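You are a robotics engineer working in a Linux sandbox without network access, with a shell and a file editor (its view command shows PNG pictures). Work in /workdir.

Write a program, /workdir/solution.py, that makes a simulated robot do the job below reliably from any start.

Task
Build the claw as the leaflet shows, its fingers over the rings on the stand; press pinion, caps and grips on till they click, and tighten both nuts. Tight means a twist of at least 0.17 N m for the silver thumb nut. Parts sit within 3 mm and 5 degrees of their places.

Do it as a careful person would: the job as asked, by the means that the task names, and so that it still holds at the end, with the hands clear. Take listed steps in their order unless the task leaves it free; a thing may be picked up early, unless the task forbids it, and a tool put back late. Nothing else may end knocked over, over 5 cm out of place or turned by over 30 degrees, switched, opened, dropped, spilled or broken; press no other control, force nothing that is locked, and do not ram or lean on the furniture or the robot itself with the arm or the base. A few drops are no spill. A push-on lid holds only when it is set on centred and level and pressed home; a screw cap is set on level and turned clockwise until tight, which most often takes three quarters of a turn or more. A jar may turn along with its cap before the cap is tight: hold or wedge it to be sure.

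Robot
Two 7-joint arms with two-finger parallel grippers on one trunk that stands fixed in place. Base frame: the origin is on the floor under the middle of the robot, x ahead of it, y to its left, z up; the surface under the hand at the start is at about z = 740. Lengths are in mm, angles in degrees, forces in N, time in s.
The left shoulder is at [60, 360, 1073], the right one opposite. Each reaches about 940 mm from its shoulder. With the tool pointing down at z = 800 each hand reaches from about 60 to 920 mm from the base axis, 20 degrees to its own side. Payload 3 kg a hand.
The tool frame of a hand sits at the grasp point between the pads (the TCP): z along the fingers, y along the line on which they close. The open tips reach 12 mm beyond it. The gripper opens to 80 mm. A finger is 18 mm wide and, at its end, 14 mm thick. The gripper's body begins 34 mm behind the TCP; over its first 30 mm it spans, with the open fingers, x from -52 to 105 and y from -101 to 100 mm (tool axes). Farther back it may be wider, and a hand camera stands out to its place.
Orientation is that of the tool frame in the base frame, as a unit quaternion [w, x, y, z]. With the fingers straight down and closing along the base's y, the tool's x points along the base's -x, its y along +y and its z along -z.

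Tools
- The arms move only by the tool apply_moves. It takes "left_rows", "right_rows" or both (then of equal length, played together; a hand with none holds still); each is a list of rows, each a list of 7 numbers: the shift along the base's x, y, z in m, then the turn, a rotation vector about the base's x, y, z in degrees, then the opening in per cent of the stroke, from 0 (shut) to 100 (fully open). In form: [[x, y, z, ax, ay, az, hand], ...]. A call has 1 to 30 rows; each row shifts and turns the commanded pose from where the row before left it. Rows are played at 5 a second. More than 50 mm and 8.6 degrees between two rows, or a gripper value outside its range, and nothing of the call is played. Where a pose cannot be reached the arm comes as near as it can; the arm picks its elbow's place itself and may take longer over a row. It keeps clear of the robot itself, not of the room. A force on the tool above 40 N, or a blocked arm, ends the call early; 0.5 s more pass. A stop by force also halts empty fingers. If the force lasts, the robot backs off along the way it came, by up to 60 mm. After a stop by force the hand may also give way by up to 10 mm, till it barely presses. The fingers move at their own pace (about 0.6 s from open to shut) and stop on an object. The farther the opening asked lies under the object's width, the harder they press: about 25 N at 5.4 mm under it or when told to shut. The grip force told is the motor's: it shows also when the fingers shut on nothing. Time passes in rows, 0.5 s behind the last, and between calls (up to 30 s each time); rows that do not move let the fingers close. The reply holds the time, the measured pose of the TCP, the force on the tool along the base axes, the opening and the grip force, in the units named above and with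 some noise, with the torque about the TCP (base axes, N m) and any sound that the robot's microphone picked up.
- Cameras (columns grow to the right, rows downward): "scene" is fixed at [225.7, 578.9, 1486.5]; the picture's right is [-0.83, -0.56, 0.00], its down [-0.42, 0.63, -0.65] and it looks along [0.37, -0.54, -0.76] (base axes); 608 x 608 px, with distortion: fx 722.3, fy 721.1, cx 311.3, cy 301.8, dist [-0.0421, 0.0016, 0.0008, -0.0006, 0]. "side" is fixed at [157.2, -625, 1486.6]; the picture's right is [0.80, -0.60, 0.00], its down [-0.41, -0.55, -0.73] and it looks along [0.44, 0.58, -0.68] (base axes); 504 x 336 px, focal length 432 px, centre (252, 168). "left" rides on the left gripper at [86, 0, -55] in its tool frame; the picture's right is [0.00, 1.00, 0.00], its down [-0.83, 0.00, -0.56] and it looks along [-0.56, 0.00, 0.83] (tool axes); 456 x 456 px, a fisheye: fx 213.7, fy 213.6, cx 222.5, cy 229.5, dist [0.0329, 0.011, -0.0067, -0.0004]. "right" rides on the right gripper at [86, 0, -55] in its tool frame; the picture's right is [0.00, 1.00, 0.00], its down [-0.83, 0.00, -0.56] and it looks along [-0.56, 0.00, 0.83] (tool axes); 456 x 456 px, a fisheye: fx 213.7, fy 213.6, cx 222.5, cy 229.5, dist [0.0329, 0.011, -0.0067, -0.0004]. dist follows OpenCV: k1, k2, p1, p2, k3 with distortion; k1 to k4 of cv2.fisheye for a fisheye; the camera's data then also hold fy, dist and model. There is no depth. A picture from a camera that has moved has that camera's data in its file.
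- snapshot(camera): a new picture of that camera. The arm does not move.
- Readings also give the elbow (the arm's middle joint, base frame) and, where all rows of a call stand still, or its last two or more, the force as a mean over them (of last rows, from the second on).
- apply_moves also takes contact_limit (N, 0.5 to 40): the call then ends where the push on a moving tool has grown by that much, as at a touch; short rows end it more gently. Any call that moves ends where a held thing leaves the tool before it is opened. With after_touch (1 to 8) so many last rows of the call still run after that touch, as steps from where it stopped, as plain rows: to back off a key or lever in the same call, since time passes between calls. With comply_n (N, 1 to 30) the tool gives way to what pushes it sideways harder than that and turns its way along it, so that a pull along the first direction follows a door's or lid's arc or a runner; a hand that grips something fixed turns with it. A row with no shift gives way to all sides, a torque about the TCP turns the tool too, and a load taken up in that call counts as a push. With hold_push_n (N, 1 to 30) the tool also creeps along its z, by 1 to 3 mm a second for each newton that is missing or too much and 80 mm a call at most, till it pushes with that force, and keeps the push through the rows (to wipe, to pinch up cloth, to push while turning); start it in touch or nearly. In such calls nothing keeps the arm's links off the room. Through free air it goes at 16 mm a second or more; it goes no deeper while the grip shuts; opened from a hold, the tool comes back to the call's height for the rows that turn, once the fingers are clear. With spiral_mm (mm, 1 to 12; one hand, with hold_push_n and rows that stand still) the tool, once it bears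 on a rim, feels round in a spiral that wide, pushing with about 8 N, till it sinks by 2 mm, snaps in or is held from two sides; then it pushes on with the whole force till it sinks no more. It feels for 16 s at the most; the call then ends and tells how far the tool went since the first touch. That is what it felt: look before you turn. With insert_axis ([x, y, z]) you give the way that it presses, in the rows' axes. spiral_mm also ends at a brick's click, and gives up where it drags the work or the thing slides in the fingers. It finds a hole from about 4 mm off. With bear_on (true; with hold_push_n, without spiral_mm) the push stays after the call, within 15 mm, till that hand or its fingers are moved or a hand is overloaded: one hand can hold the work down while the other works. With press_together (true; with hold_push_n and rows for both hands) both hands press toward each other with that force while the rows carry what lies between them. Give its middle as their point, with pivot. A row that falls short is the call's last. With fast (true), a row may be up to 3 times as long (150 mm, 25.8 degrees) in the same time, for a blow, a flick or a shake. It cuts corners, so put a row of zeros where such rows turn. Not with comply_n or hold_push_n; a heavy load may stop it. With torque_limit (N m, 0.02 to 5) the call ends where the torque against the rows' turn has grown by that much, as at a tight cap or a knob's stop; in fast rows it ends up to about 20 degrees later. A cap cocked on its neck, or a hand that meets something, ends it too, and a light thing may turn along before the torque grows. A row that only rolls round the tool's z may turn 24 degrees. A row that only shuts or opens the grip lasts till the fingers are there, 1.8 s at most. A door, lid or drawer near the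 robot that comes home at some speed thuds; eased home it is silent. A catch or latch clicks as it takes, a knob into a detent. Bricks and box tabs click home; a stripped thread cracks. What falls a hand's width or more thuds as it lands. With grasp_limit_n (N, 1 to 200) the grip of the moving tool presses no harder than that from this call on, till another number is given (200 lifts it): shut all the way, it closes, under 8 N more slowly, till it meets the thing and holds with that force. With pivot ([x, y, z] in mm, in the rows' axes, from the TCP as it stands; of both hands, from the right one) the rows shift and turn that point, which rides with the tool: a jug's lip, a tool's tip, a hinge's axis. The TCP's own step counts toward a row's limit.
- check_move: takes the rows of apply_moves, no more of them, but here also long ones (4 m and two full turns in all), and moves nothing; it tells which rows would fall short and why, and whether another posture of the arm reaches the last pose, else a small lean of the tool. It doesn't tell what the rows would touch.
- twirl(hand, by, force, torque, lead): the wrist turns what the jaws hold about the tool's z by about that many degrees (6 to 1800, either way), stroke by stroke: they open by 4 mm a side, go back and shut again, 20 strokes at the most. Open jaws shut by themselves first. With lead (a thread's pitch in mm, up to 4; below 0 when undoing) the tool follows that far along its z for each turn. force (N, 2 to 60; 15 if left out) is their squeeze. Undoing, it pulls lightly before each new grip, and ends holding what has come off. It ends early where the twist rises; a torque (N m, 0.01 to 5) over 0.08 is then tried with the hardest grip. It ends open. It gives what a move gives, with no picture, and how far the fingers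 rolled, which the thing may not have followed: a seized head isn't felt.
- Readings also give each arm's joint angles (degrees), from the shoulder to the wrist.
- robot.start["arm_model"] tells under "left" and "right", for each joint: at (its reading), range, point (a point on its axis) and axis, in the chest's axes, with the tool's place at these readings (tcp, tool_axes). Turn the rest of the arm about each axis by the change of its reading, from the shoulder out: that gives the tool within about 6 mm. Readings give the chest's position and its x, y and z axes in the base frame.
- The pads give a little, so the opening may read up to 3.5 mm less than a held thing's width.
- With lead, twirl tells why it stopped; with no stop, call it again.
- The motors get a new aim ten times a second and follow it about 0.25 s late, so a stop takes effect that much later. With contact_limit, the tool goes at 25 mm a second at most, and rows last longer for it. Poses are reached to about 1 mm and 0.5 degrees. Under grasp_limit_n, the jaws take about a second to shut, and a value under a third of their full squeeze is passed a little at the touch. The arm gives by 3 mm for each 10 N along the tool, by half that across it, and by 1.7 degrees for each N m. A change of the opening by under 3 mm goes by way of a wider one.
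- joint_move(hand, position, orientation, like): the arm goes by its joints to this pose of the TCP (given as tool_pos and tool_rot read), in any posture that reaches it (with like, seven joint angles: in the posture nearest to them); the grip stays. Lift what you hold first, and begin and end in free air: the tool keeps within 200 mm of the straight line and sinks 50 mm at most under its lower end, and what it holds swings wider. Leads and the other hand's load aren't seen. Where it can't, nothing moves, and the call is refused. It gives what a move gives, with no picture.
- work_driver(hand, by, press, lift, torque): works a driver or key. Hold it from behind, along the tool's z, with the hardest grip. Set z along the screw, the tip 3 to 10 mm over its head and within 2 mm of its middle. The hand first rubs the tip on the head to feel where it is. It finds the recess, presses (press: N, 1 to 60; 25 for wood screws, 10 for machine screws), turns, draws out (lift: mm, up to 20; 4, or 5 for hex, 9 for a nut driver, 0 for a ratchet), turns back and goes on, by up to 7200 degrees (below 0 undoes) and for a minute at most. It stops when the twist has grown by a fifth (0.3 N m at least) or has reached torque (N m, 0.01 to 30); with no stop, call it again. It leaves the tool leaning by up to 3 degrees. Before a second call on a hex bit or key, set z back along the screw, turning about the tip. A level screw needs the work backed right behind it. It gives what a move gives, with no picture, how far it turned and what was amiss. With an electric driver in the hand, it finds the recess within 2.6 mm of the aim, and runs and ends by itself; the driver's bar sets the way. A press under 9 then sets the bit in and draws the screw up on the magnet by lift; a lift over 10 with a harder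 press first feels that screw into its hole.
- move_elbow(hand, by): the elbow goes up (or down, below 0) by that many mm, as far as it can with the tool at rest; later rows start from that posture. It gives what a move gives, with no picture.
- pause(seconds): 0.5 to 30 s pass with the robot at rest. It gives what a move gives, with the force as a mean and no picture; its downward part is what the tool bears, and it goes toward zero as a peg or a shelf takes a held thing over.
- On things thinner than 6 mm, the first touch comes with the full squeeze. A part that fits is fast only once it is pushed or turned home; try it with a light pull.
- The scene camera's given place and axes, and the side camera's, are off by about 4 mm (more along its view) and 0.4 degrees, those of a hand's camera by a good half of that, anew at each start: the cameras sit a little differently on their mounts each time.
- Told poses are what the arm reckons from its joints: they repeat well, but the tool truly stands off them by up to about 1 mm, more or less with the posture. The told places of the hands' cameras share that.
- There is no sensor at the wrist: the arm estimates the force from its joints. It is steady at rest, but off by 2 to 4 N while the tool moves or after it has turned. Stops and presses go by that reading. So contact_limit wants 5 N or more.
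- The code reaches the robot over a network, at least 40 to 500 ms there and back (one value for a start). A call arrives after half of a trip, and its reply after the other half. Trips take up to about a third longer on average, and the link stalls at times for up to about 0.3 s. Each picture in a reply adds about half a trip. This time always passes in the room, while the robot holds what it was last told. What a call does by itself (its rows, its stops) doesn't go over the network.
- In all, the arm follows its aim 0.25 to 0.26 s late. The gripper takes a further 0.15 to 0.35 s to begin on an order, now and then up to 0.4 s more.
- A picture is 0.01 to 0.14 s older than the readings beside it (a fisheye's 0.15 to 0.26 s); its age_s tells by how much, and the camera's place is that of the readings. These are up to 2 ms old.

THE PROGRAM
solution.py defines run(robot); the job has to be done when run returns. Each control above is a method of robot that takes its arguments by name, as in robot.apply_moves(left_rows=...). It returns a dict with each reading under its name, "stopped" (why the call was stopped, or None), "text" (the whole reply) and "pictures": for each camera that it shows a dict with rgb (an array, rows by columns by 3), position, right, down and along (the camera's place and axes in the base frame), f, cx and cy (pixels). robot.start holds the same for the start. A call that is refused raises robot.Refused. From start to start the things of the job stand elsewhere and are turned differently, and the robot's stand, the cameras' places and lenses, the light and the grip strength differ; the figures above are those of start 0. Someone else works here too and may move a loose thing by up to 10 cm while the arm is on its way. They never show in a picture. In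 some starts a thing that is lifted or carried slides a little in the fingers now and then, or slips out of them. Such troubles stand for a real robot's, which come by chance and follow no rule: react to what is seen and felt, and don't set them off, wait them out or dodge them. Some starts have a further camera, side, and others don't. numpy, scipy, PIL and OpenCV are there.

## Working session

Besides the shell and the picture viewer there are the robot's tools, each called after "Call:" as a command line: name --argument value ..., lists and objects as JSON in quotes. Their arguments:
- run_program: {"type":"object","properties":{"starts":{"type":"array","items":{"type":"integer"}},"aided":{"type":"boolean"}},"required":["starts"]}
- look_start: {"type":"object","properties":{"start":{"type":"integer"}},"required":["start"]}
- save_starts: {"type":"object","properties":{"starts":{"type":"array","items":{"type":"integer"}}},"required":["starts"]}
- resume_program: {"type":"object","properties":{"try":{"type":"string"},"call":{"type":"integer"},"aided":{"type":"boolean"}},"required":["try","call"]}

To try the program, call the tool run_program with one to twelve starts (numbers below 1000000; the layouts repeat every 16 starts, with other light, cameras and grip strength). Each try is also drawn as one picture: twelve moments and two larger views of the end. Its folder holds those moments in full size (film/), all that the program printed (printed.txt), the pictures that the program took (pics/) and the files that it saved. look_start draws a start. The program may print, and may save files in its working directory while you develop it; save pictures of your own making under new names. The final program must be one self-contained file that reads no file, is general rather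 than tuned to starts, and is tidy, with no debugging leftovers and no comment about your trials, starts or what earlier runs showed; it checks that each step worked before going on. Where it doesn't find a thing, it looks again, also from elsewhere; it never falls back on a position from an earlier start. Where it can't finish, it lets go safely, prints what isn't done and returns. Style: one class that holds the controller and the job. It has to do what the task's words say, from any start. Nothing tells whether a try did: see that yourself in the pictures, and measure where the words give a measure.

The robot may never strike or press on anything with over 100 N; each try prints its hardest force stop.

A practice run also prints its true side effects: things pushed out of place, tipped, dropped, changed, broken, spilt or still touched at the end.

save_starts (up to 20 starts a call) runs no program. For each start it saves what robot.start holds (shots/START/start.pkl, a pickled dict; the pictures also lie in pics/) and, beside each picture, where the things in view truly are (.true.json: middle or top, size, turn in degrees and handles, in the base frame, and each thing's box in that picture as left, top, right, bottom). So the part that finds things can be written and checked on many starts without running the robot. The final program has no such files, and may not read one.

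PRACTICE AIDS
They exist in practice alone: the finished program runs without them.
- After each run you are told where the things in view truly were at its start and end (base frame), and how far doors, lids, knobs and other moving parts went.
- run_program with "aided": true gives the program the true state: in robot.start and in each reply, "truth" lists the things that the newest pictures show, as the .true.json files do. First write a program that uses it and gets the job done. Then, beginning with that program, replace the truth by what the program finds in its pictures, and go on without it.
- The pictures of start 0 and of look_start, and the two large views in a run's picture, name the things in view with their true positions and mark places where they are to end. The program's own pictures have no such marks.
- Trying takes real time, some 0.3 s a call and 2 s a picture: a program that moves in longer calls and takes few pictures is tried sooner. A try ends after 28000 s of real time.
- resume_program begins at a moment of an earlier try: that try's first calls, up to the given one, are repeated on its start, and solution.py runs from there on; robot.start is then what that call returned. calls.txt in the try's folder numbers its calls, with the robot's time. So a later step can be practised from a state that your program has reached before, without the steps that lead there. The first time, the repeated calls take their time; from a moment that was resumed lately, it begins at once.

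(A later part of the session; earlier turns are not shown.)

```bash
cd /workdir && cat src/c_vision.py src/d_table.py
```

```text
# ---------------------------------------------------------------- pictures

def project(lens, points):
    """Pixels of points given in the axes of a hand's fisheye camera."""
    aside = np.hypot(points[..., 0], points[..., 1]) + 1e-9
    angle = np.arctan2(aside, points[..., 2])
    scale = angle * np.polyval(np.r_[lens['dist'][::-1], 1], np.minimum(angle * angle, 2.5)) / aside
    return points[..., :2] * scale[..., None] * (lens['f'], lens['fy']) + (lens['cx'], lens['cy'])


def pixels(view, points):
    return project(view.lens, apply(inverse(view.camera), points))


def sample(image, places, mode=cv2.INTER_LINEAR):
    return cv2.remap(image, places.astype(np.float32), None, mode, borderMode=cv2.BORDER_REPLICATE)


def in_sight(view, points):
    """Which points lie in the picture and are not behind the hand itself."""
    places = pixels(view, points)
    size = np.array(view.rgb.shape[1::-1])
    good = ((places > 5) & (places < size - 6)).all(-1)
    good &= np.linalg.norm(places - (view.lens['cx'], view.lens['cy']), axis=-1) < 1.1 * view.lens['f']
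    eye = apply(inverse(view.tool), view.camera[:3, 3])
    rays = apply(inverse(view.tool), points) - eye + 1e-9
    half = view.width / 2
    blocks = [((-30, -105, -120), (21, 105, -31))]
    for side in (1, -1):
        blocks += [((-9.6, side * (half - 0.3), -5), (9.6, side * (half + 15), 11.8)),
                   ((-11.5, side * (half + 7), -14), (11.5, side * (half + 23), -3.5)),
                   ((-11.5, side * (half + 12), -35), (11.5, side * (half + 28), -13))]
    for corners in blocks:
        first, second = ((np.array(corner) - eye) / rays for corner in corners)
        enter, leave = np.minimum(first, second).max(-1), np.maximum(first, second).min(-1)
        good &= (enter > leave) | (enter > 1) | (leave < 0)
    return good


def outline(view, shape, place, others=()):
    """The edges of a shape at this place that the view shows; others are (shape, place) that may hide them."""
    eye = view.camera[:3, 3]
    points, tangents, weight, ink = edges_seen(shape, apply(inverse(place), eye))
    world = apply(place, points)
    good = in_sight(view, world)
    for other, there in others:
        good &= ~covered(other, apply(inverse(there), world), apply(inverse(there), eye), 1.0)
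    at = pixels(view, world[good])
    ahead = unit(pixels(view, apply(place, points[good] + 0.1 * tangents[good])) - at)
    return SimpleNamespace(view=view, points=points[good], at=at, across=ahead[:, ::-1] * (1, -1),
                           weight=weight[good], ink=ink[good])


def grain(image, floor):
    """Edge direction at each pixel as a doubled angle, of length near 1 wherever the edge is distinct."""
    image = cv2.GaussianBlur(np.log(image + 20), (0, 0), 0.7)
    gx, gy = (cv2.Scharr(image, cv2.CV_32F, *order, scale=1 / 32) for order in ((1, 0), (0, 1)))
    xx, yy, xy = (gx * gx).mean(2), (gy * gy).mean(2), (gx * gy).mean(2)
    power = xx + yy + 1e-12
    return np.dstack([xx - yy, 2 * xy]) / (power + floor * np.sqrt(power))[..., None]


def doubled(normals):
    return np.stack([normals[:, 0] ** 2 - normals[:, 1] ** 2, 2 * normals[:, 0] * normals[:, 1]], -1)


def agreement(views, shape, place, shifts=np.zeros((1, 3)), others=()):
    """How well the pictures' edges follow the shape's, from 0 to 1, for each of these shifts of its place."""
    total, weight = np.zeros(len(shifts)), 5.0
    for view in views:
        seen = outline(view, shape, place, others)
        if len(seen.at):
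            world = apply(place, seen.points)
            slopes = np.stack([pixels(view, world + axis) - seen.at for axis in np.eye(3)])
            field = sample(view.grain, seen.at + np.tensordot(shifts, slopes, 1))
            total += np.tensordot(field, doubled(seen.across) * seen.weight[:, None], 2)
            weight += seen.weight.sum()
    return total / weight


def search(views, shape, places, shifts, others=()):
    """The best shift of each of these places as (agreement, place), the best first."""
    found = []
    for place in places:
        scores = agreement(views, shape, place, shifts, others)
        found.append((scores.max(), pose(*shifts[scores.argmax()]) @ place))
    return sorted(found, key=lambda item: -item[0])


def lattice(reach, step, first=(1, 0, 0), second=(0, 1, 0)):
    ticks = np.arange(-int(reach / step), int(reach / step) + 1) * step
    return (ticks[:, None, None] * np.array(first) + ticks[:, None] * np.array(second)).reshape(-1, 3)


def snap_to_edges(seen, reach):
    """Moves each outline point across its edge to the nearest clear step or stroke in the picture."""
    steps = np.arange(-reach - 4, reach + 4.01, 0.25)
    profile = sample(seen.view.rgb, seen.at[:, None] + seen.across[:, None] * steps[:, None], cv2.INTER_CUBIC)
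    slope = 4 * np.sqrt((ndimage.gaussian_filter1d(profile, 2, axis=1, order=1) ** 2).mean(2))
    bend = -20 * ndimage.gaussian_filter1d(profile.mean(2), 4.5, axis=1, order=2, mode='nearest', truncate=6)
    answer = np.where(seen.ink[:, None] == 0, slope, bend * seen.ink[:, None])[:, 15:-15]
    steps, middle = steps[16:-16], answer[:, 1:-1]
    peaks = (middle > answer[:, :-2]) & (middle >= answer[:, 2:]) & (middle > 0)
    best = (peaks * middle * np.exp(-0.8 * (steps / reach) ** 2)).argmax(1)
    rows = np.arange(len(best))
    before, peak, after = (answer[rows, best + i] for i in range(3))
    offset = steps[best] + np.clip(0.125 * (before - after) / (before - 2 * peak + after - 1e-9), -0.25, 0.25)
    seen.at = seen.at + seen.across * offset[:, None]
    parallel = (sample(seen.view.grain, seen.at[None])[0] * doubled(seen.across)).sum(1)
    parallel = np.where(seen.ink == 0, np.clip(parallel * 1.5, 0, 1), 1)
    seen.trust = peaks[rows, best] * parallel * peak ** 2 / (peak ** 2 + 16)


def refine(views, shape, place, slack, others=(), prior=None, frame=None):
    """Fits a shape to the pictures' edges, straying from the prior by about the slack (in the frame's six axes).

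    Returns the place and the share of the outline that lies on an edge.
    """
    prior = place if prior is None else prior
    state = untwist(inverse(prior) @ place)
    local = np.eye(4) if frame is None else inverse(frame) @ prior
    strays = np.array([untwist(local @ twist(axis) @ inverse(local)) for axis in np.eye(6)]) / np.maximum(slack, 1e-3)
    stiffness, share = strays @ strays.T, 0.0
    for reach in (3, 2, 1.5, 1.25):
        found = [outline(view, shape, prior @ twist(state), others) for view in views]
        found = [seen for seen in found if len(seen.at)]
        if not found:
            break
        for seen in found:
            snap_to_edges(seen, reach)

        def misses(trial):
            return np.concatenate([((pixels(seen.view, apply(prior @ twist(trial), seen.points)) - seen.at)
                                    * seen.across).sum(1) for seen in found])

        weight = np.concatenate([seen.weight for seen in found])
        trust = weight * np.concatenate([seen.trust for seen in found])
        miss = misses(state)
        slopes = np.stack([(misses(state + 0.01 * axis) - miss) / 0.01 for axis in np.eye(6)], 1)
        for _ in range(5):
            pull = slopes.T * trust / (1 + (miss / (0.3 * reach)) ** 2) / 0.5 ** 2
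            step = -np.linalg.solve(pull @ slopes + stiffness, pull @ miss + stiffness @ state)
            state, miss = state + step, miss + slopes @ step
        share = (trust * np.exp(-(miss / 0.8) ** 2)).sum() / (weight.sum() + 3)
    return prior @ twist(state), share


def pad_edges(width):
    """Points on the edges of the dark jaw pads (tool axes), and a step off the pad from each."""
    points, outward = [], []
    for side in (1, -1):
        for start, end, off in (((9, 9, -2.5), (9, 9, 8.5), (0, 1, 0)), ((6, 8, -4.5), (-7, 8, -4.5), (0, 1, 0)),
                                ((9, 1, 10.6), (9, 7.5, 10.6), (0, 0, 1)),
                                ((-8.3, 1.5, -4.5), (-8.3, 6.5, -4.5), (-1, 0, 0))):
            points.append((np.linspace(start, end, 12) + (0.3, width / 2, -1.5)) * (1, side, 1))
            outward.append(np.tile(np.multiply(off, (1, side, 1)), (12, 1)))
    return np.array(points), np.array(outward)


def fit_mount(views, mount):
    """Shifts the camera's mount, and turns it about the tool's z, till the pads lie as in the pictures."""
    image = cv2.GaussianBlur(np.mean([view.rgb.mean(2) for view in views], 0), (0, 0), 0.6)
    points, outward = pad_edges(np.mean([view.width for view in views]))

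    def moved(state):
        return pose(yaw=state[3]) @ mount @ pose(*state[:3])

    def places(state, where=points):
        return project(views[0].lens, apply(inverse(moved(state)), where))

    state = np.zeros(4)
    across = unit(np.gradient(places(state), axis=1))[..., ::-1] * (1, -1)
    across *= np.sign((across * (places(state, points + outward) - places(state))).sum(-1, keepdims=True))
    across = across.reshape(-1, 2)
    shifts = np.mgrid[-7:7.1:0.5, -7:7.1:0.5, -12:12.1:1].reshape(3, -1).T
    at = project(views[0].lens, apply(inverse(mount), points.reshape(-1, 3)) - shifts[:, None])
    contrast = np.log((sample(image, at + 1.2 * across) + 10) / (sample(image, at - 1.2 * across) + 10))
    state[:3] = shifts[np.minimum(contrast, 0.6).sum(1).argmax()]
    steps = np.arange(-1.5, 1.51, 0.125)
    for _ in range(4):
        at = places(state).reshape(-1, 2)
        line = at[:, None] + across[:, None] * steps[:, None]
        rise = np.subtract(*(sample(image, line + half * across[:, None], cv2.INTER_CUBIC) for half in (0.5, -0.5)))
        top = np.maximum(rise - 0.75 * rise.max(1, keepdims=True), 0)
        offset = top @ steps / (top.sum(1) + 1e-6)
        weight = np.clip(rise.max(1) / 10, 0, 1) / np.sqrt(1 + (offset / 0.5) ** 2)
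        slopes = np.stack([((places(state + 0.01 * axis).reshape(-1, 2) - at) * across).sum(1) / 0.01
                           for axis in np.eye(4)], 1)
        state += np.linalg.lstsq(slopes * weight[:, None], offset * weight, rcond=None)[0]
    return moved(state)



def tune_mount(views, mount, stand):
    """Corrects the mount till all views put the stand in one level place; returns the mount and that place."""
    seen = []
    for view in views:
        place = search([view], SHAPES['stand'], [stand], lattice(6, 0.5))[0][1]
        seen.append(inverse(view.camera) @ refine([view], SHAPES['stand'], place, (3, 3, 3, 1, 1, 3))[0])

    def misses(state):
        apart = [untwist(inverse(stand @ pose(*state[6:])) @ view.tool @ twist(state[:6]) @ mount @ local)
                 for view, local in zip(views, seen)]
        return np.append(np.divide(apart, (0.15, 0.15, 0.3, 0.1, 0.1, 0.1)), state[:6] / (0.3, 0.3, 0.01, 1, 1, 0.01))

    state = least_squares(misses, np.zeros(10)).x
    return twist(state[:6]) @ mount, stand @ pose(*state[6:])

# ---------------------------------------------------------------- the table from above

TABLE = 740.0
DECK = TABLE + 48
CORNER = np.array([260, -720])
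SIZE = (800, 1440)


def whiten(views):
    """Gives each view the gain that turns the table's wood to a grey of 1."""
    for hand in {view.hand for view in views}:
        own = [view for view in views if view.hand == hand]
        colours = np.vstack([cv2.blur(view.rgb, (5, 5))[30:260:5, 120:340:5].reshape(-1, 3) for view in own]) + 1
        tints = np.log(colours[:, ::2] / colours[:, 1:2])
        warm = (tints[:, 0] - tints[:, 1] > 0.05) & (colours[:, 1] > 50)
        wood = np.median(colours[warm, 1]) * np.exp(np.insert(np.median(tints[warm], 0), 1, 0))
        for view in own:
            view.wood = wood


def from_above(views, heights):
    """The views blended on a surface, a pixel to the mm: its tints, and the grain of its edges."""
    ground = level(np.mgrid[3.5:SIZE[0]:8, 3.5:SIZE[1]:8].reshape(2, -1).T + CORNER, np.min(heights))
    ground = ground.reshape(SIZE[0] // 8, -1, 3)
    above = np.broadcast_to(np.float32(heights - np.min(heights)), SIZE)
    total = np.full(SIZE + (6,), 1e-12, np.float32) * np.float32((1, 1, 1, 0, 0, 1))
    for view in views:
        steep = unit(view.camera[:3, 3] - ground)[..., 2]
        steep *= (steep > 0.55) & ndimage.binary_erosion(in_sight(view, ground))
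        for rows, columns in ndimage.find_objects(np.uint8(steep > 0)):
            fine = np.s_[8 * rows.start:8 * rows.stop, 8 * columns.start:8 * columns.stop]
            low, high = (pixels(view, ground[rows, columns] + (0, 0, z)) for z in (0, 1))
            places, slopes, share = (cv2.resize(np.float32(item), None, fx=8, fy=8)
                                     for item in (low, high - low, steep[rows, columns] ** 14))
            image = sample(view.rgb, places + slopes * above[fine][..., None])
            layers = [image / np.float32(view.wood), grain(image, 0.02), np.ones_like(share)]
            total[fine] += np.dstack(layers) * share[..., None]
    total /= total[..., 5:]
    return SimpleNamespace(tints=tint(cv2.blur(total[..., :3], (3, 3))), grain=total[..., 3:5] * np.float32((-1, 1)))


def tint(colours):
    """Redness, blueness and lightness, as logarithms."""
    red, green, blue = np.moveaxis(np.log(np.maximum(colours, 0) + 0.08), -1, 0)
    return np.stack([red - green, blue - green, (red + green + blue) / 3], -1)


def likeness(tints, kind):
    colour, spread = np.float32(COLOURS[kind])
    return np.exp(-0.5 * (((tints - colour) / spread) ** 2).sum(-1))


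def nearest(views, point, count):
    """The views that show this point from closest by."""
    seeing = [view for view in views if in_sight(view, np.array([point]))[0]]
    return sorted(seeing, key=lambda view: np.linalg.norm(view.camera[:3, 3] - point))[:count]


def paint(canvas, polygon, value):
    cv2.fillPoly(canvas, [np.round((polygon[:, 1::-1] - CORNER[::-1]) * 16).astype(np.int32)], value, shift=4)


def best_rectangle(weights, length, width, yaws):
    """The place of the rectangle that holds most of the weights and has least of them round it."""
    small = cv2.resize(weights.astype(np.float32), None, fx=0.25, fy=0.25, interpolation=cv2.INTER_AREA)
    cells = level(np.mgrid[-45:46, -45:46].reshape(2, -1).T * 4, 0)
    found = []
    for yaw in yaws:
        outside = (np.abs(apply(pose(yaw=-yaw), cells)[:, :2]) - (length / 2, width / 2)).max(1)
        sums = cv2.filter2D(small, -1, ((outside < 0) * 2.0 - (outside < 12)).reshape(91, 91))
        x, y = np.array(np.unravel_index(sums.argmax(), sums.shape)) * 4 + 1.5 + CORNER
        found.append((sums.max(), pose(x, y, TABLE, yaw)))
    return max(found, key=lambda item: item[0])[1]


def find_furniture(views):
    """The places of the two trays and the stand, each with the share of its outline that was seen."""
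    tints = from_above(views, TABLE + 7).tints
    found, free = {}, np.ones(SIZE, np.uint8)
    for kind in ('blue tray', 'dark tray'):
        place = best_rectangle(likeness(tints, kind), 246, 218, range(-90, 90, 3))
        close = nearest(views, place[:3, 3], 4)
        place = search(close, SHAPES[kind], [place @ pose(yaw=yaw) for yaw in (-1, 0, 1)], lattice(3, 1))[0][1]
        found[kind] = refine(close, SHAPES[kind], place, (3, 3, 0, 0, 0, 2))
        paint(free, apply(place, level(box(-140, 140, -125, 125), 0)), 0)
    tints = from_above(views, DECK).tints
    middle = best_rectangle(likeness(tints, 'stand') * free, 150, 116, range(-45, 46, 3))
    close = nearest(views, middle[:3, 3], 3)
    places = [middle @ pose(yaw=yaw) @ pose(-13, 0, DECK - TABLE) for yaw in np.arange(-7.5, 8, 0.75)]
    place = search(close, SHAPES['stand'], places, lattice(16, 1))[0][1]
    found['stand'] = refine(close, SHAPES['stand'], place, (3, 3, 0, 0, 0, 2))
    return found


def find_leaflet(views, stand):
    """The middle of the leaflet's foot, which is where the paper begins beyond the stand."""
    tints = from_above(views, TABLE).tints
    paper = np.minimum(tints[..., 2], 0.6) + 2 * np.minimum(tints[..., 1] - tints[..., 0], 0.15)
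    grid = np.stack(np.meshgrid(np.arange(150, 330), np.arange(-380, 381, 4), [0], indexing='ij'), -1)[:, :, 0]
    found = []
    for yaw in np.arange(-12, 12.1, 0.5):
        frame = pose(*stand[:2, 3], TABLE, yaw)
        strip = sample(paper, (apply(frame, grid)[..., :2] - CORNER)[..., ::-1])
        rise = ndimage.uniform_filter1d(np.clip(strip[4:] - strip[:-4], -0.3, 0.3), 105, axis=1, mode='constant')
        row, column = np.unravel_index(rise.argmax(), rise.shape)
        found.append((rise.max(), frame @ pose(*grid[row + 2, column])))
    return max(found, key=lambda item: item[0])[1]


def cells_of(points):
    return tuple(np.moveaxis(np.clip(points[..., :2] - CORNER + 0.5, 0, np.array(SIZE) - 1).astype(int), -1, 0))


def relief_of(things):
    """The heights of the table and of upright things on it."""
    relief = np.full(SIZE, TABLE, np.float32)
    tops = [apply(place, level(body.outline, body.high)) for shape, place in things for body in shape.prisms]
    for top in sorted(tops, key=lambda points: points[0, 2]):
        paint(relief, top, top[0, 2])
    return relief


def lyings(relief, kind, place):
    """The ways in which the part may lie here: flat on most of the ground under it, or over a step in it."""
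    centre, points = apply(place, SHAPES[kind].centre), apply(place, SHAPES[kind].points)
    lifts, low = relief[cells_of(points)] - points[:, 2], points[:, 2].min()
    found = [pose(z=np.percentile(relief[cells_of(points[points[:, 2] < low + 1.5])], 50, method='nearest') - low) @ place]
    faces = ConvexHull(np.vstack([np.c_[(points - centre)[:, :2], lifts], (0, 0, lifts.min() - 50)])).equations
    faces = faces[faces[:, 2] > 0.75]
    for spot in ((0, 0), (3, 0), (-3, 0), (0, 3), (0, -3))[:5 * len(faces)]:
        x, y, z, offset = faces[((faces[:, :2] @ spot + faces[:, 3]) / faces[:, 2]).argmax()]
        tip = unit(np.array([-y, x, 0])) * np.degrees(np.arccos(min(z, 1)))
        lying = twist(np.r_[centre - (0, 0, offset / z), tip]) @ pose(*-centre) @ place
        if all(np.abs(untwist(inverse(other) @ lying)).max() > 1.5 for other in found):
            found.append(lying)
    return found


def inside_of(kind):
    """Points just under the top of a part's main body, beside the label if it has one."""
    body = SHAPES[kind].prisms[0]
    points = np.argwhere(body.depth[::6, ::6] > (0 if kind == 'pinion' else 2)) * 6 * SHAPES[kind].cell + body.corner
    return level(points[(points[:, 0] > -2) | (kind != 'servo')], body.high - 2)


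def colour_match(views, kind, place):
    """How much of the part's silhouette has the part's colour, from 0 to 1."""
    points = apply(place, inside_of(kind))
    likes = [likeness(tint(sample(view.rgb, pixels(view, points)[None])[0] / view.wood), kind)[in_sight(view, points)]
             for view in views]
    return np.mean(np.concatenate(likes + [[0]]) > 0.08)


def sightings(layer, kind, rest, allowed, count):
    """Places where the table, seen from above, shows the part's colour and its outline in this resting pose."""
    points, tangents, _, _ = edges_seen(SHAPES[kind], apply(inverse(rest), (0, 0, 1e4)))
    points, tangents, inner = apply(rest, points), tangents @ rest[:3, :3].T, apply(rest, inside_of(kind))
    height = 2 * round(np.percentile(points[:, 2], 60) / 2)
    some = np.flatnonzero(np.abs(points[:, 2] - height) < 5)
    some = some[::len(some) // 70 + 1]
    top = layer(height)
    grains, colour = top.grain.view(np.complex64)[..., 0], np.minimum(1.5 * likeness(top.tints, kind) ** 0.5, 1)
    radius = np.linalg.norm(points[:, :2], axis=1).max()
    period = max(PERIODS[kind], 1) if abs(rest[2, 2]) > 0.99 else 360
    yaws = np.arange(0, period, min(130 / radius, 9 if period > 36 else 4))
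    gate = (cv2.blur(colour, (11, 11)) * cv2.blur(np.abs(grains), (int(radius) + 8,) * 2) ** 0.5 * allowed).ravel()
    middles = np.flatnonzero(gate > 0.1)
    middles = np.sort(middles[np.argsort(-gate[middles])[:min(500000 // len(yaws), 80000)]])

    def under(image, offsets):
        return image.take(middles[:, None] + np.round(offsets[:, :2]).astype(int) @ (SIZE[1], 1), mode='clip')

    scores = []
    for yaw in yaws:
        wanted = doubled(apply(pose(yaw=yaw + 90), tangents[some])) @ (1, -1j)
        edges = (under(grains, apply(pose(yaw=yaw), points[some])) @ np.complex64(wanted / np.abs(wanted).sum())).real
        filled = under(colour, apply(pose(yaw=yaw), inner[::len(inner) // 24 + 1])).mean(1)
        scores.append((edges + (0.5 if kind == 'pinion' else 0.02)) * filled ** 2)
    scores, middles, places = np.array(scores), np.stack(np.unravel_index(middles, SIZE), -1) + CORNER, []
    while len(places) < count and scores.max(initial=0) > 0.05:
        turn, best = np.unravel_index(scores.argmax(), scores.shape)
        places.append(pose(*middles[best], 0, yaws[turn]) @ rest)
        scores[np.ix_(np.abs(wrap(yaws - yaws[turn], period)) < 90,
                      np.linalg.norm(middles - middles[best], axis=1) < max(10, 0.7 * radius))] = 0
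    return places


def fit_part(views, relief, kind, rest, reach):
    """Fits a part that lies within this reach of a resting pose. Its score runs from 0 to 1."""
    shape, fits = SHAPES[kind], []
    for tipped, place in enumerate(lyings(relief, kind, rest)):
        places = [place @ pose(yaw=yaw) for yaw in (range(-18, 18, 3) if kind == 'pinion' else [0])]
        start = search(views, shape, places, lattice(reach, 0.5))[0][1]
        slack = (3, 3, 1, 3, 3, 5) if lean(place @ inverse(rest)) > 1 else (3, 3, 0, 0, 0, 5)
        fitted, share = refine(views, shape, start, slack, frame=pose(*apply(start, shape.centre)))
        turned = pose(yaw=heading(fitted @ inverse(place))) @ rest
        fits.append(SimpleNamespace(kind=kind, place=fitted, tries=0,
                                    rest=pose(*apply(fitted, shape.centre) - apply(turned, shape.centre)) @ turned,
                                    score=share * colour_match(views, kind, fitted) ** 0.5 * (0.9 if tipped else 1)))
    return max(fits, key=lambda part: part.score)


def find_parts(views, relief, wanted, known, upright):
    """The wanted parts that the views show, beside the known ones; upright leaves out those that lie otherwise."""
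    layer = cache(lambda height: from_above(views, np.minimum(relief, TABLE + 4) + height))
    found, parts = [], []
    for kind, count in wanted.items():
        for rest in RESTS[kind][:1 if upright else None]:
            for place in sightings(layer, kind, rest, relief < TABLE + 12.3, count + 4):
                close = nearest(views, apply(place, SHAPES[kind].centre) + (0, 0, TABLE), 4)
                found.append(fit_part([view for view in close if view.hand == close[0].hand][:3], relief, kind, place, 2.5))
    for part in sorted(found, key=lambda part: -part.score * len(SHAPES[part.kind].points) ** 0.25):
        apart = gap(apply(part.place, inside_of(part.kind)), solids(known + parts)) > 0
        if apart and part.score > 0.15 and [other.kind for other in parts].count(part.kind) < wanted[part.kind]:
            parts.append(part)
    return parts


def solids(parts, frame=np.eye(4)):
    return [(SHAPES[part.kind], frame @ part.place) for part in parts]
```

```bash
cd /workdir && cat src/e_robot.py
```

```text
# ---------------------------------------------------------------- the arms

HANDS = {'left': 1, 'right': -1}
DOWN = pose(pitch=180)
MOUNT = pose(85.6, 0, -54.7, pitch=-34.25) @ pose(yaw=90)


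def pointing(x, y, z, yaw=0.0, tilt=0.0):
    """A tool pose: fingers down, the camera toward the robot at yaw 0, and lowered by the tilt."""
    return pose(x, y, z, yaw, -tilt) @ DOWN


def raised(tool, by):
    return pose(z=by) @ tool


def shoulder(hand):
    return np.array([60, 360 * HANDS[hand], 1073])


def coordinates(hand, tool):
    """A tool pose as position, lean (a level rotation vector) and yaw, the yaw unwound as the wrist's joint has it."""
    axis = tool[:3, 2]
    swing = np.r_[unit(np.array([axis[1], -axis[0]])) * np.degrees(np.arccos(np.clip(-axis[2], -1, 1))), 0]
    middle = bearing(hand, tool) - 45 * HANDS[hand]
    yaw = heading(twist(np.r_[0, 0, 0, -swing]) @ tool @ DOWN)
    return np.r_[tool[:3, 3], swing[:2], middle + wrap(yaw - middle)]


def from_coordinates(values):
    return twist(np.r_[values[:5], 0]) @ pose(yaw=values[5]) @ DOWN


def bearing(hand, tool):
    x, y, _ = apply(tool, (0, 0, -207)) - shoulder(hand)
    return np.degrees(np.arctan2(y, x))


def spare_reach(hand, tool):
    """How much farther the arm could stretch at this pose."""
    x, y, z = (shoulder(hand) - tool[:3, 3]) @ tool[:3, :3]
    return 719 - np.hypot(np.hypot(x, y) - 88, z + 207)


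def block(x0, x1, y0, y1, z0, z1, step):
    """Points on the faces of a box."""
    ticks = [np.linspace(low, high, int(abs(high - low) / step) + 2) for low, high in ((x0, x1), (y0, y1), (z0, z1))]
    points = np.stack(np.meshgrid(*ticks, indexing='ij'), -1)
    skin = np.ones(points.shape[:3], bool)
    skin[1:-1, 1:-1, 1:-1] = False
    return points[skin]


JAW = np.vstack([block(-9, 9, 0, 14, -4.5, 12, 3)]
                + [block(-11, 11, out - 10, out, z - 2, z, 3.5) for z, out in ((-8, 17), (-13, 21), (-19, 26), (-27, 28))])
PALM = np.vstack([block(-30, 23, -106, 106, -64, -31, 6), block(-55, -27, -20, 20, -64, -39, 6),
                  block(20, 111, -20, 20, -80, -44, 6), block(-45, 45, -100, 100, -100, -70, 20)])
WRIST = 60 * unit(block(-1, 1, -1, 1, -1, 0, 0.25))


def clearance(hand, tool, opening, things):
    """The least distance of the hand from the table and from things."""
    wrist = np.r_[88 * unit(apply(inverse(tool), shoulder(hand))[:2]), -207]
    palm = np.vstack([apply(tool, PALM), WRIST + apply(tool, wrist)])
    height, jaw = palm[:, 2].min() - TABLE, JAW + (0, opening / 2, 0)
    if height < 0:
        return height
    return min(height, gap(np.vstack([apply(tool, jaw), apply(tool, jaw * (1, -1, 1)), palm]), things))


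def strain(hand, tool):
    """A cost that grows toward the end of the arm's reach and of the wrist's roll, and on the other arm's side."""
    stretch, across = spare_reach(hand, tool), -tool[1, 3] * HANDS[hand]
    if stretch < 2 or across > 220:
        return np.inf
    roll = abs(coordinates(hand, tool)[5] - bearing(hand, tool) + 45 * HANDS[hand])
    if roll > 156:
        return np.inf
    return max(25 - stretch, 0) ** 2 / 50 + roll / 80 + max(roll - 124, 0) / 6 + max(across - 60, 0) / 30


def in_reach(hand, tool):
    """The pose drawn toward the shoulder as far as the arm needs it."""
    return pose(*polar(min(spare_reach(hand, tool) - 15, 0), bearing(hand, tool))) @ tool


def grasps(kind, place, fitting):
    """The ways to take a part that lies at this place, for fitting it or just for moving it: (cost, tool, width)."""
    upright = lean(place) < 4
    floor = apply(place, SHAPES[kind].points)[:, 2].min()
    for spot in HOLDS[kind]:
        if fitting and spot.cost is None:
            continue
        x, y, z = apply(place, (spot.x, spot.y, (spot.low + spot.high) / 2))
        if spot.yaw is not None:
            across = (place @ pose(yaw=spot.yaw))[:3, 1]
            yaws = np.degrees(np.arctan2(-across[0], across[1])) + np.array([0, 180] if abs(across[2]) < 0.5 else [])
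        elif abs(place[2, 2]) > 0.85:
            yaws = heading(place) + np.arange(0, 360, 12)
        else:
            yaws = np.degrees(np.arctan2(place[1, 2], place[0, 2])) + np.array([0, 180])
        low = place[2, 3] + spot.low if upright else max(floor + 1.3, z - 6)
        top = place[2, 3] + spot.high if upright else z + 4
        own = spot.cost if fitting else np.hypot(*(SHAPES[kind].centre[:2] - (spot.x, spot.y))) / 6 + 15 * (spot.width < 8)
        tilts = [0] if fitting and kind == 'nut' else range(-50, 51, 5)
        for tilt, roll, up in product(tilts, [0] if fitting else (0, -6, 6, -12, 12), (0, 2.2, 3.5, 6)):
            slant = abs(np.sin(np.radians(roll)))
            lost = up + slant * (spot.width + 16)
            bite = top - low - lost
            corner = 12 * np.cos(np.radians(tilt)) + 9 * abs(np.sin(np.radians(tilt))) + slant * (spot.width / 2 + 17)
            cost = own + abs(tilt) / 4 + tilt ** 2 / 100 + 12 * lost / max(bite, 1)
            for back, yaw in enumerate(yaws if bite > (4 if fitting else 2.3) else ()):
                tool = pose(x, y, low + up + corner, yaw, -tilt, roll) @ DOWN
                crooked = 30 * abs(tool[:3, 1] @ place[:3, 2])
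                yield cost + crooked + 4 * (fitting and back and PERIODS[kind] == 360), tool, spot.width


def room(hand, tool, width, things, tight=False):
    """The cost and the opening with which the jaws are clear of things round a part of this width."""
    for cost, margin, due in [(0, 10, 0.9), (2, 6, 0.9), (6, 3.6, 0.9)] + tight * [(2, 2.4, -1.5)]:
        if clearance(hand, tool, width + margin + 1, things) > due:
            return cost, width + margin
    return np.inf, None


def plan_carry(part, goals, around, there, focus):
    """The cheapest way to take a part from among the things around it and, with goals, to set it at one of them."""
    best = SimpleNamespace(cost=np.inf)
    for (own, tool, width), hand in product(sorted(grasps(part.kind, part.place, bool(goals)), key=lambda item: item[0]), HANDS):
        if own >= best.cost:
            break
        cost = own + strain(hand, tool)
        if cost >= best.cost:
            continue
        grasp = inverse(part.place) @ tool
        extra, opening = room(hand, tool, width, around)
        plan = SimpleNamespace(part=part, hand=hand, grasp=grasp, width=width, opening=opening, release=width + 10)
        if not goals:
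            plan.cost = cost + extra + min(lean(pointing(0, 0, 0, 0, tilt) @ inverse(grasp)) for tilt in range(-45, 26, 5))
            best = min(best, plan, key=lambda item: item.cost)
        for turn, goal in goals.items() if cost + extra < best.cost else ():
            end = goal @ grasp
            total = cost + extra + strain(hand, end) + np.linalg.norm((end @ MOUNT)[:2, 3] - focus[:2]) / 60
            if total < best.cost:
                more, release = room(hand, end, width, there, part.kind == 'servo')
                if total + more < best.cost:
                    best = SimpleNamespace(**vars(plan) | dict(cost=total + more, turn=turn, release=release))
    return best


def plan_rest(hand, kind, held, opening, spot, yaw):
    """The tool pose that lays a held part on the table at this spot, as upright as it can and at about this yaw."""
    points = apply(held, SHAPES[kind].points)
    hull = np.vstack([points, JAW + (0, opening / 2, 1), PALM])
    found = []
    for turn, tilt in product(range(0, 360, 15), np.arange(-50, 51, 2.5)):
        tool = pointing(0, 0, 0, turn, tilt)
        x, y, _ = spot - apply(tool @ held, SHAPES[kind].centre)
        tool = pose(x, y, TABLE - apply(tool, hull)[:, 2].min()) @ tool
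        fall = apply(tool, points)[:, 2].min() - TABLE
        askew = abs(wrap(heading(tool @ held) - yaw, max(PERIODS[kind], 1)))
        found.append((lean(tool @ held) + 2 * fall + askew / 20 + strain(hand, tool), tool))
    return min(found, key=lambda item: item[0])[1]
```

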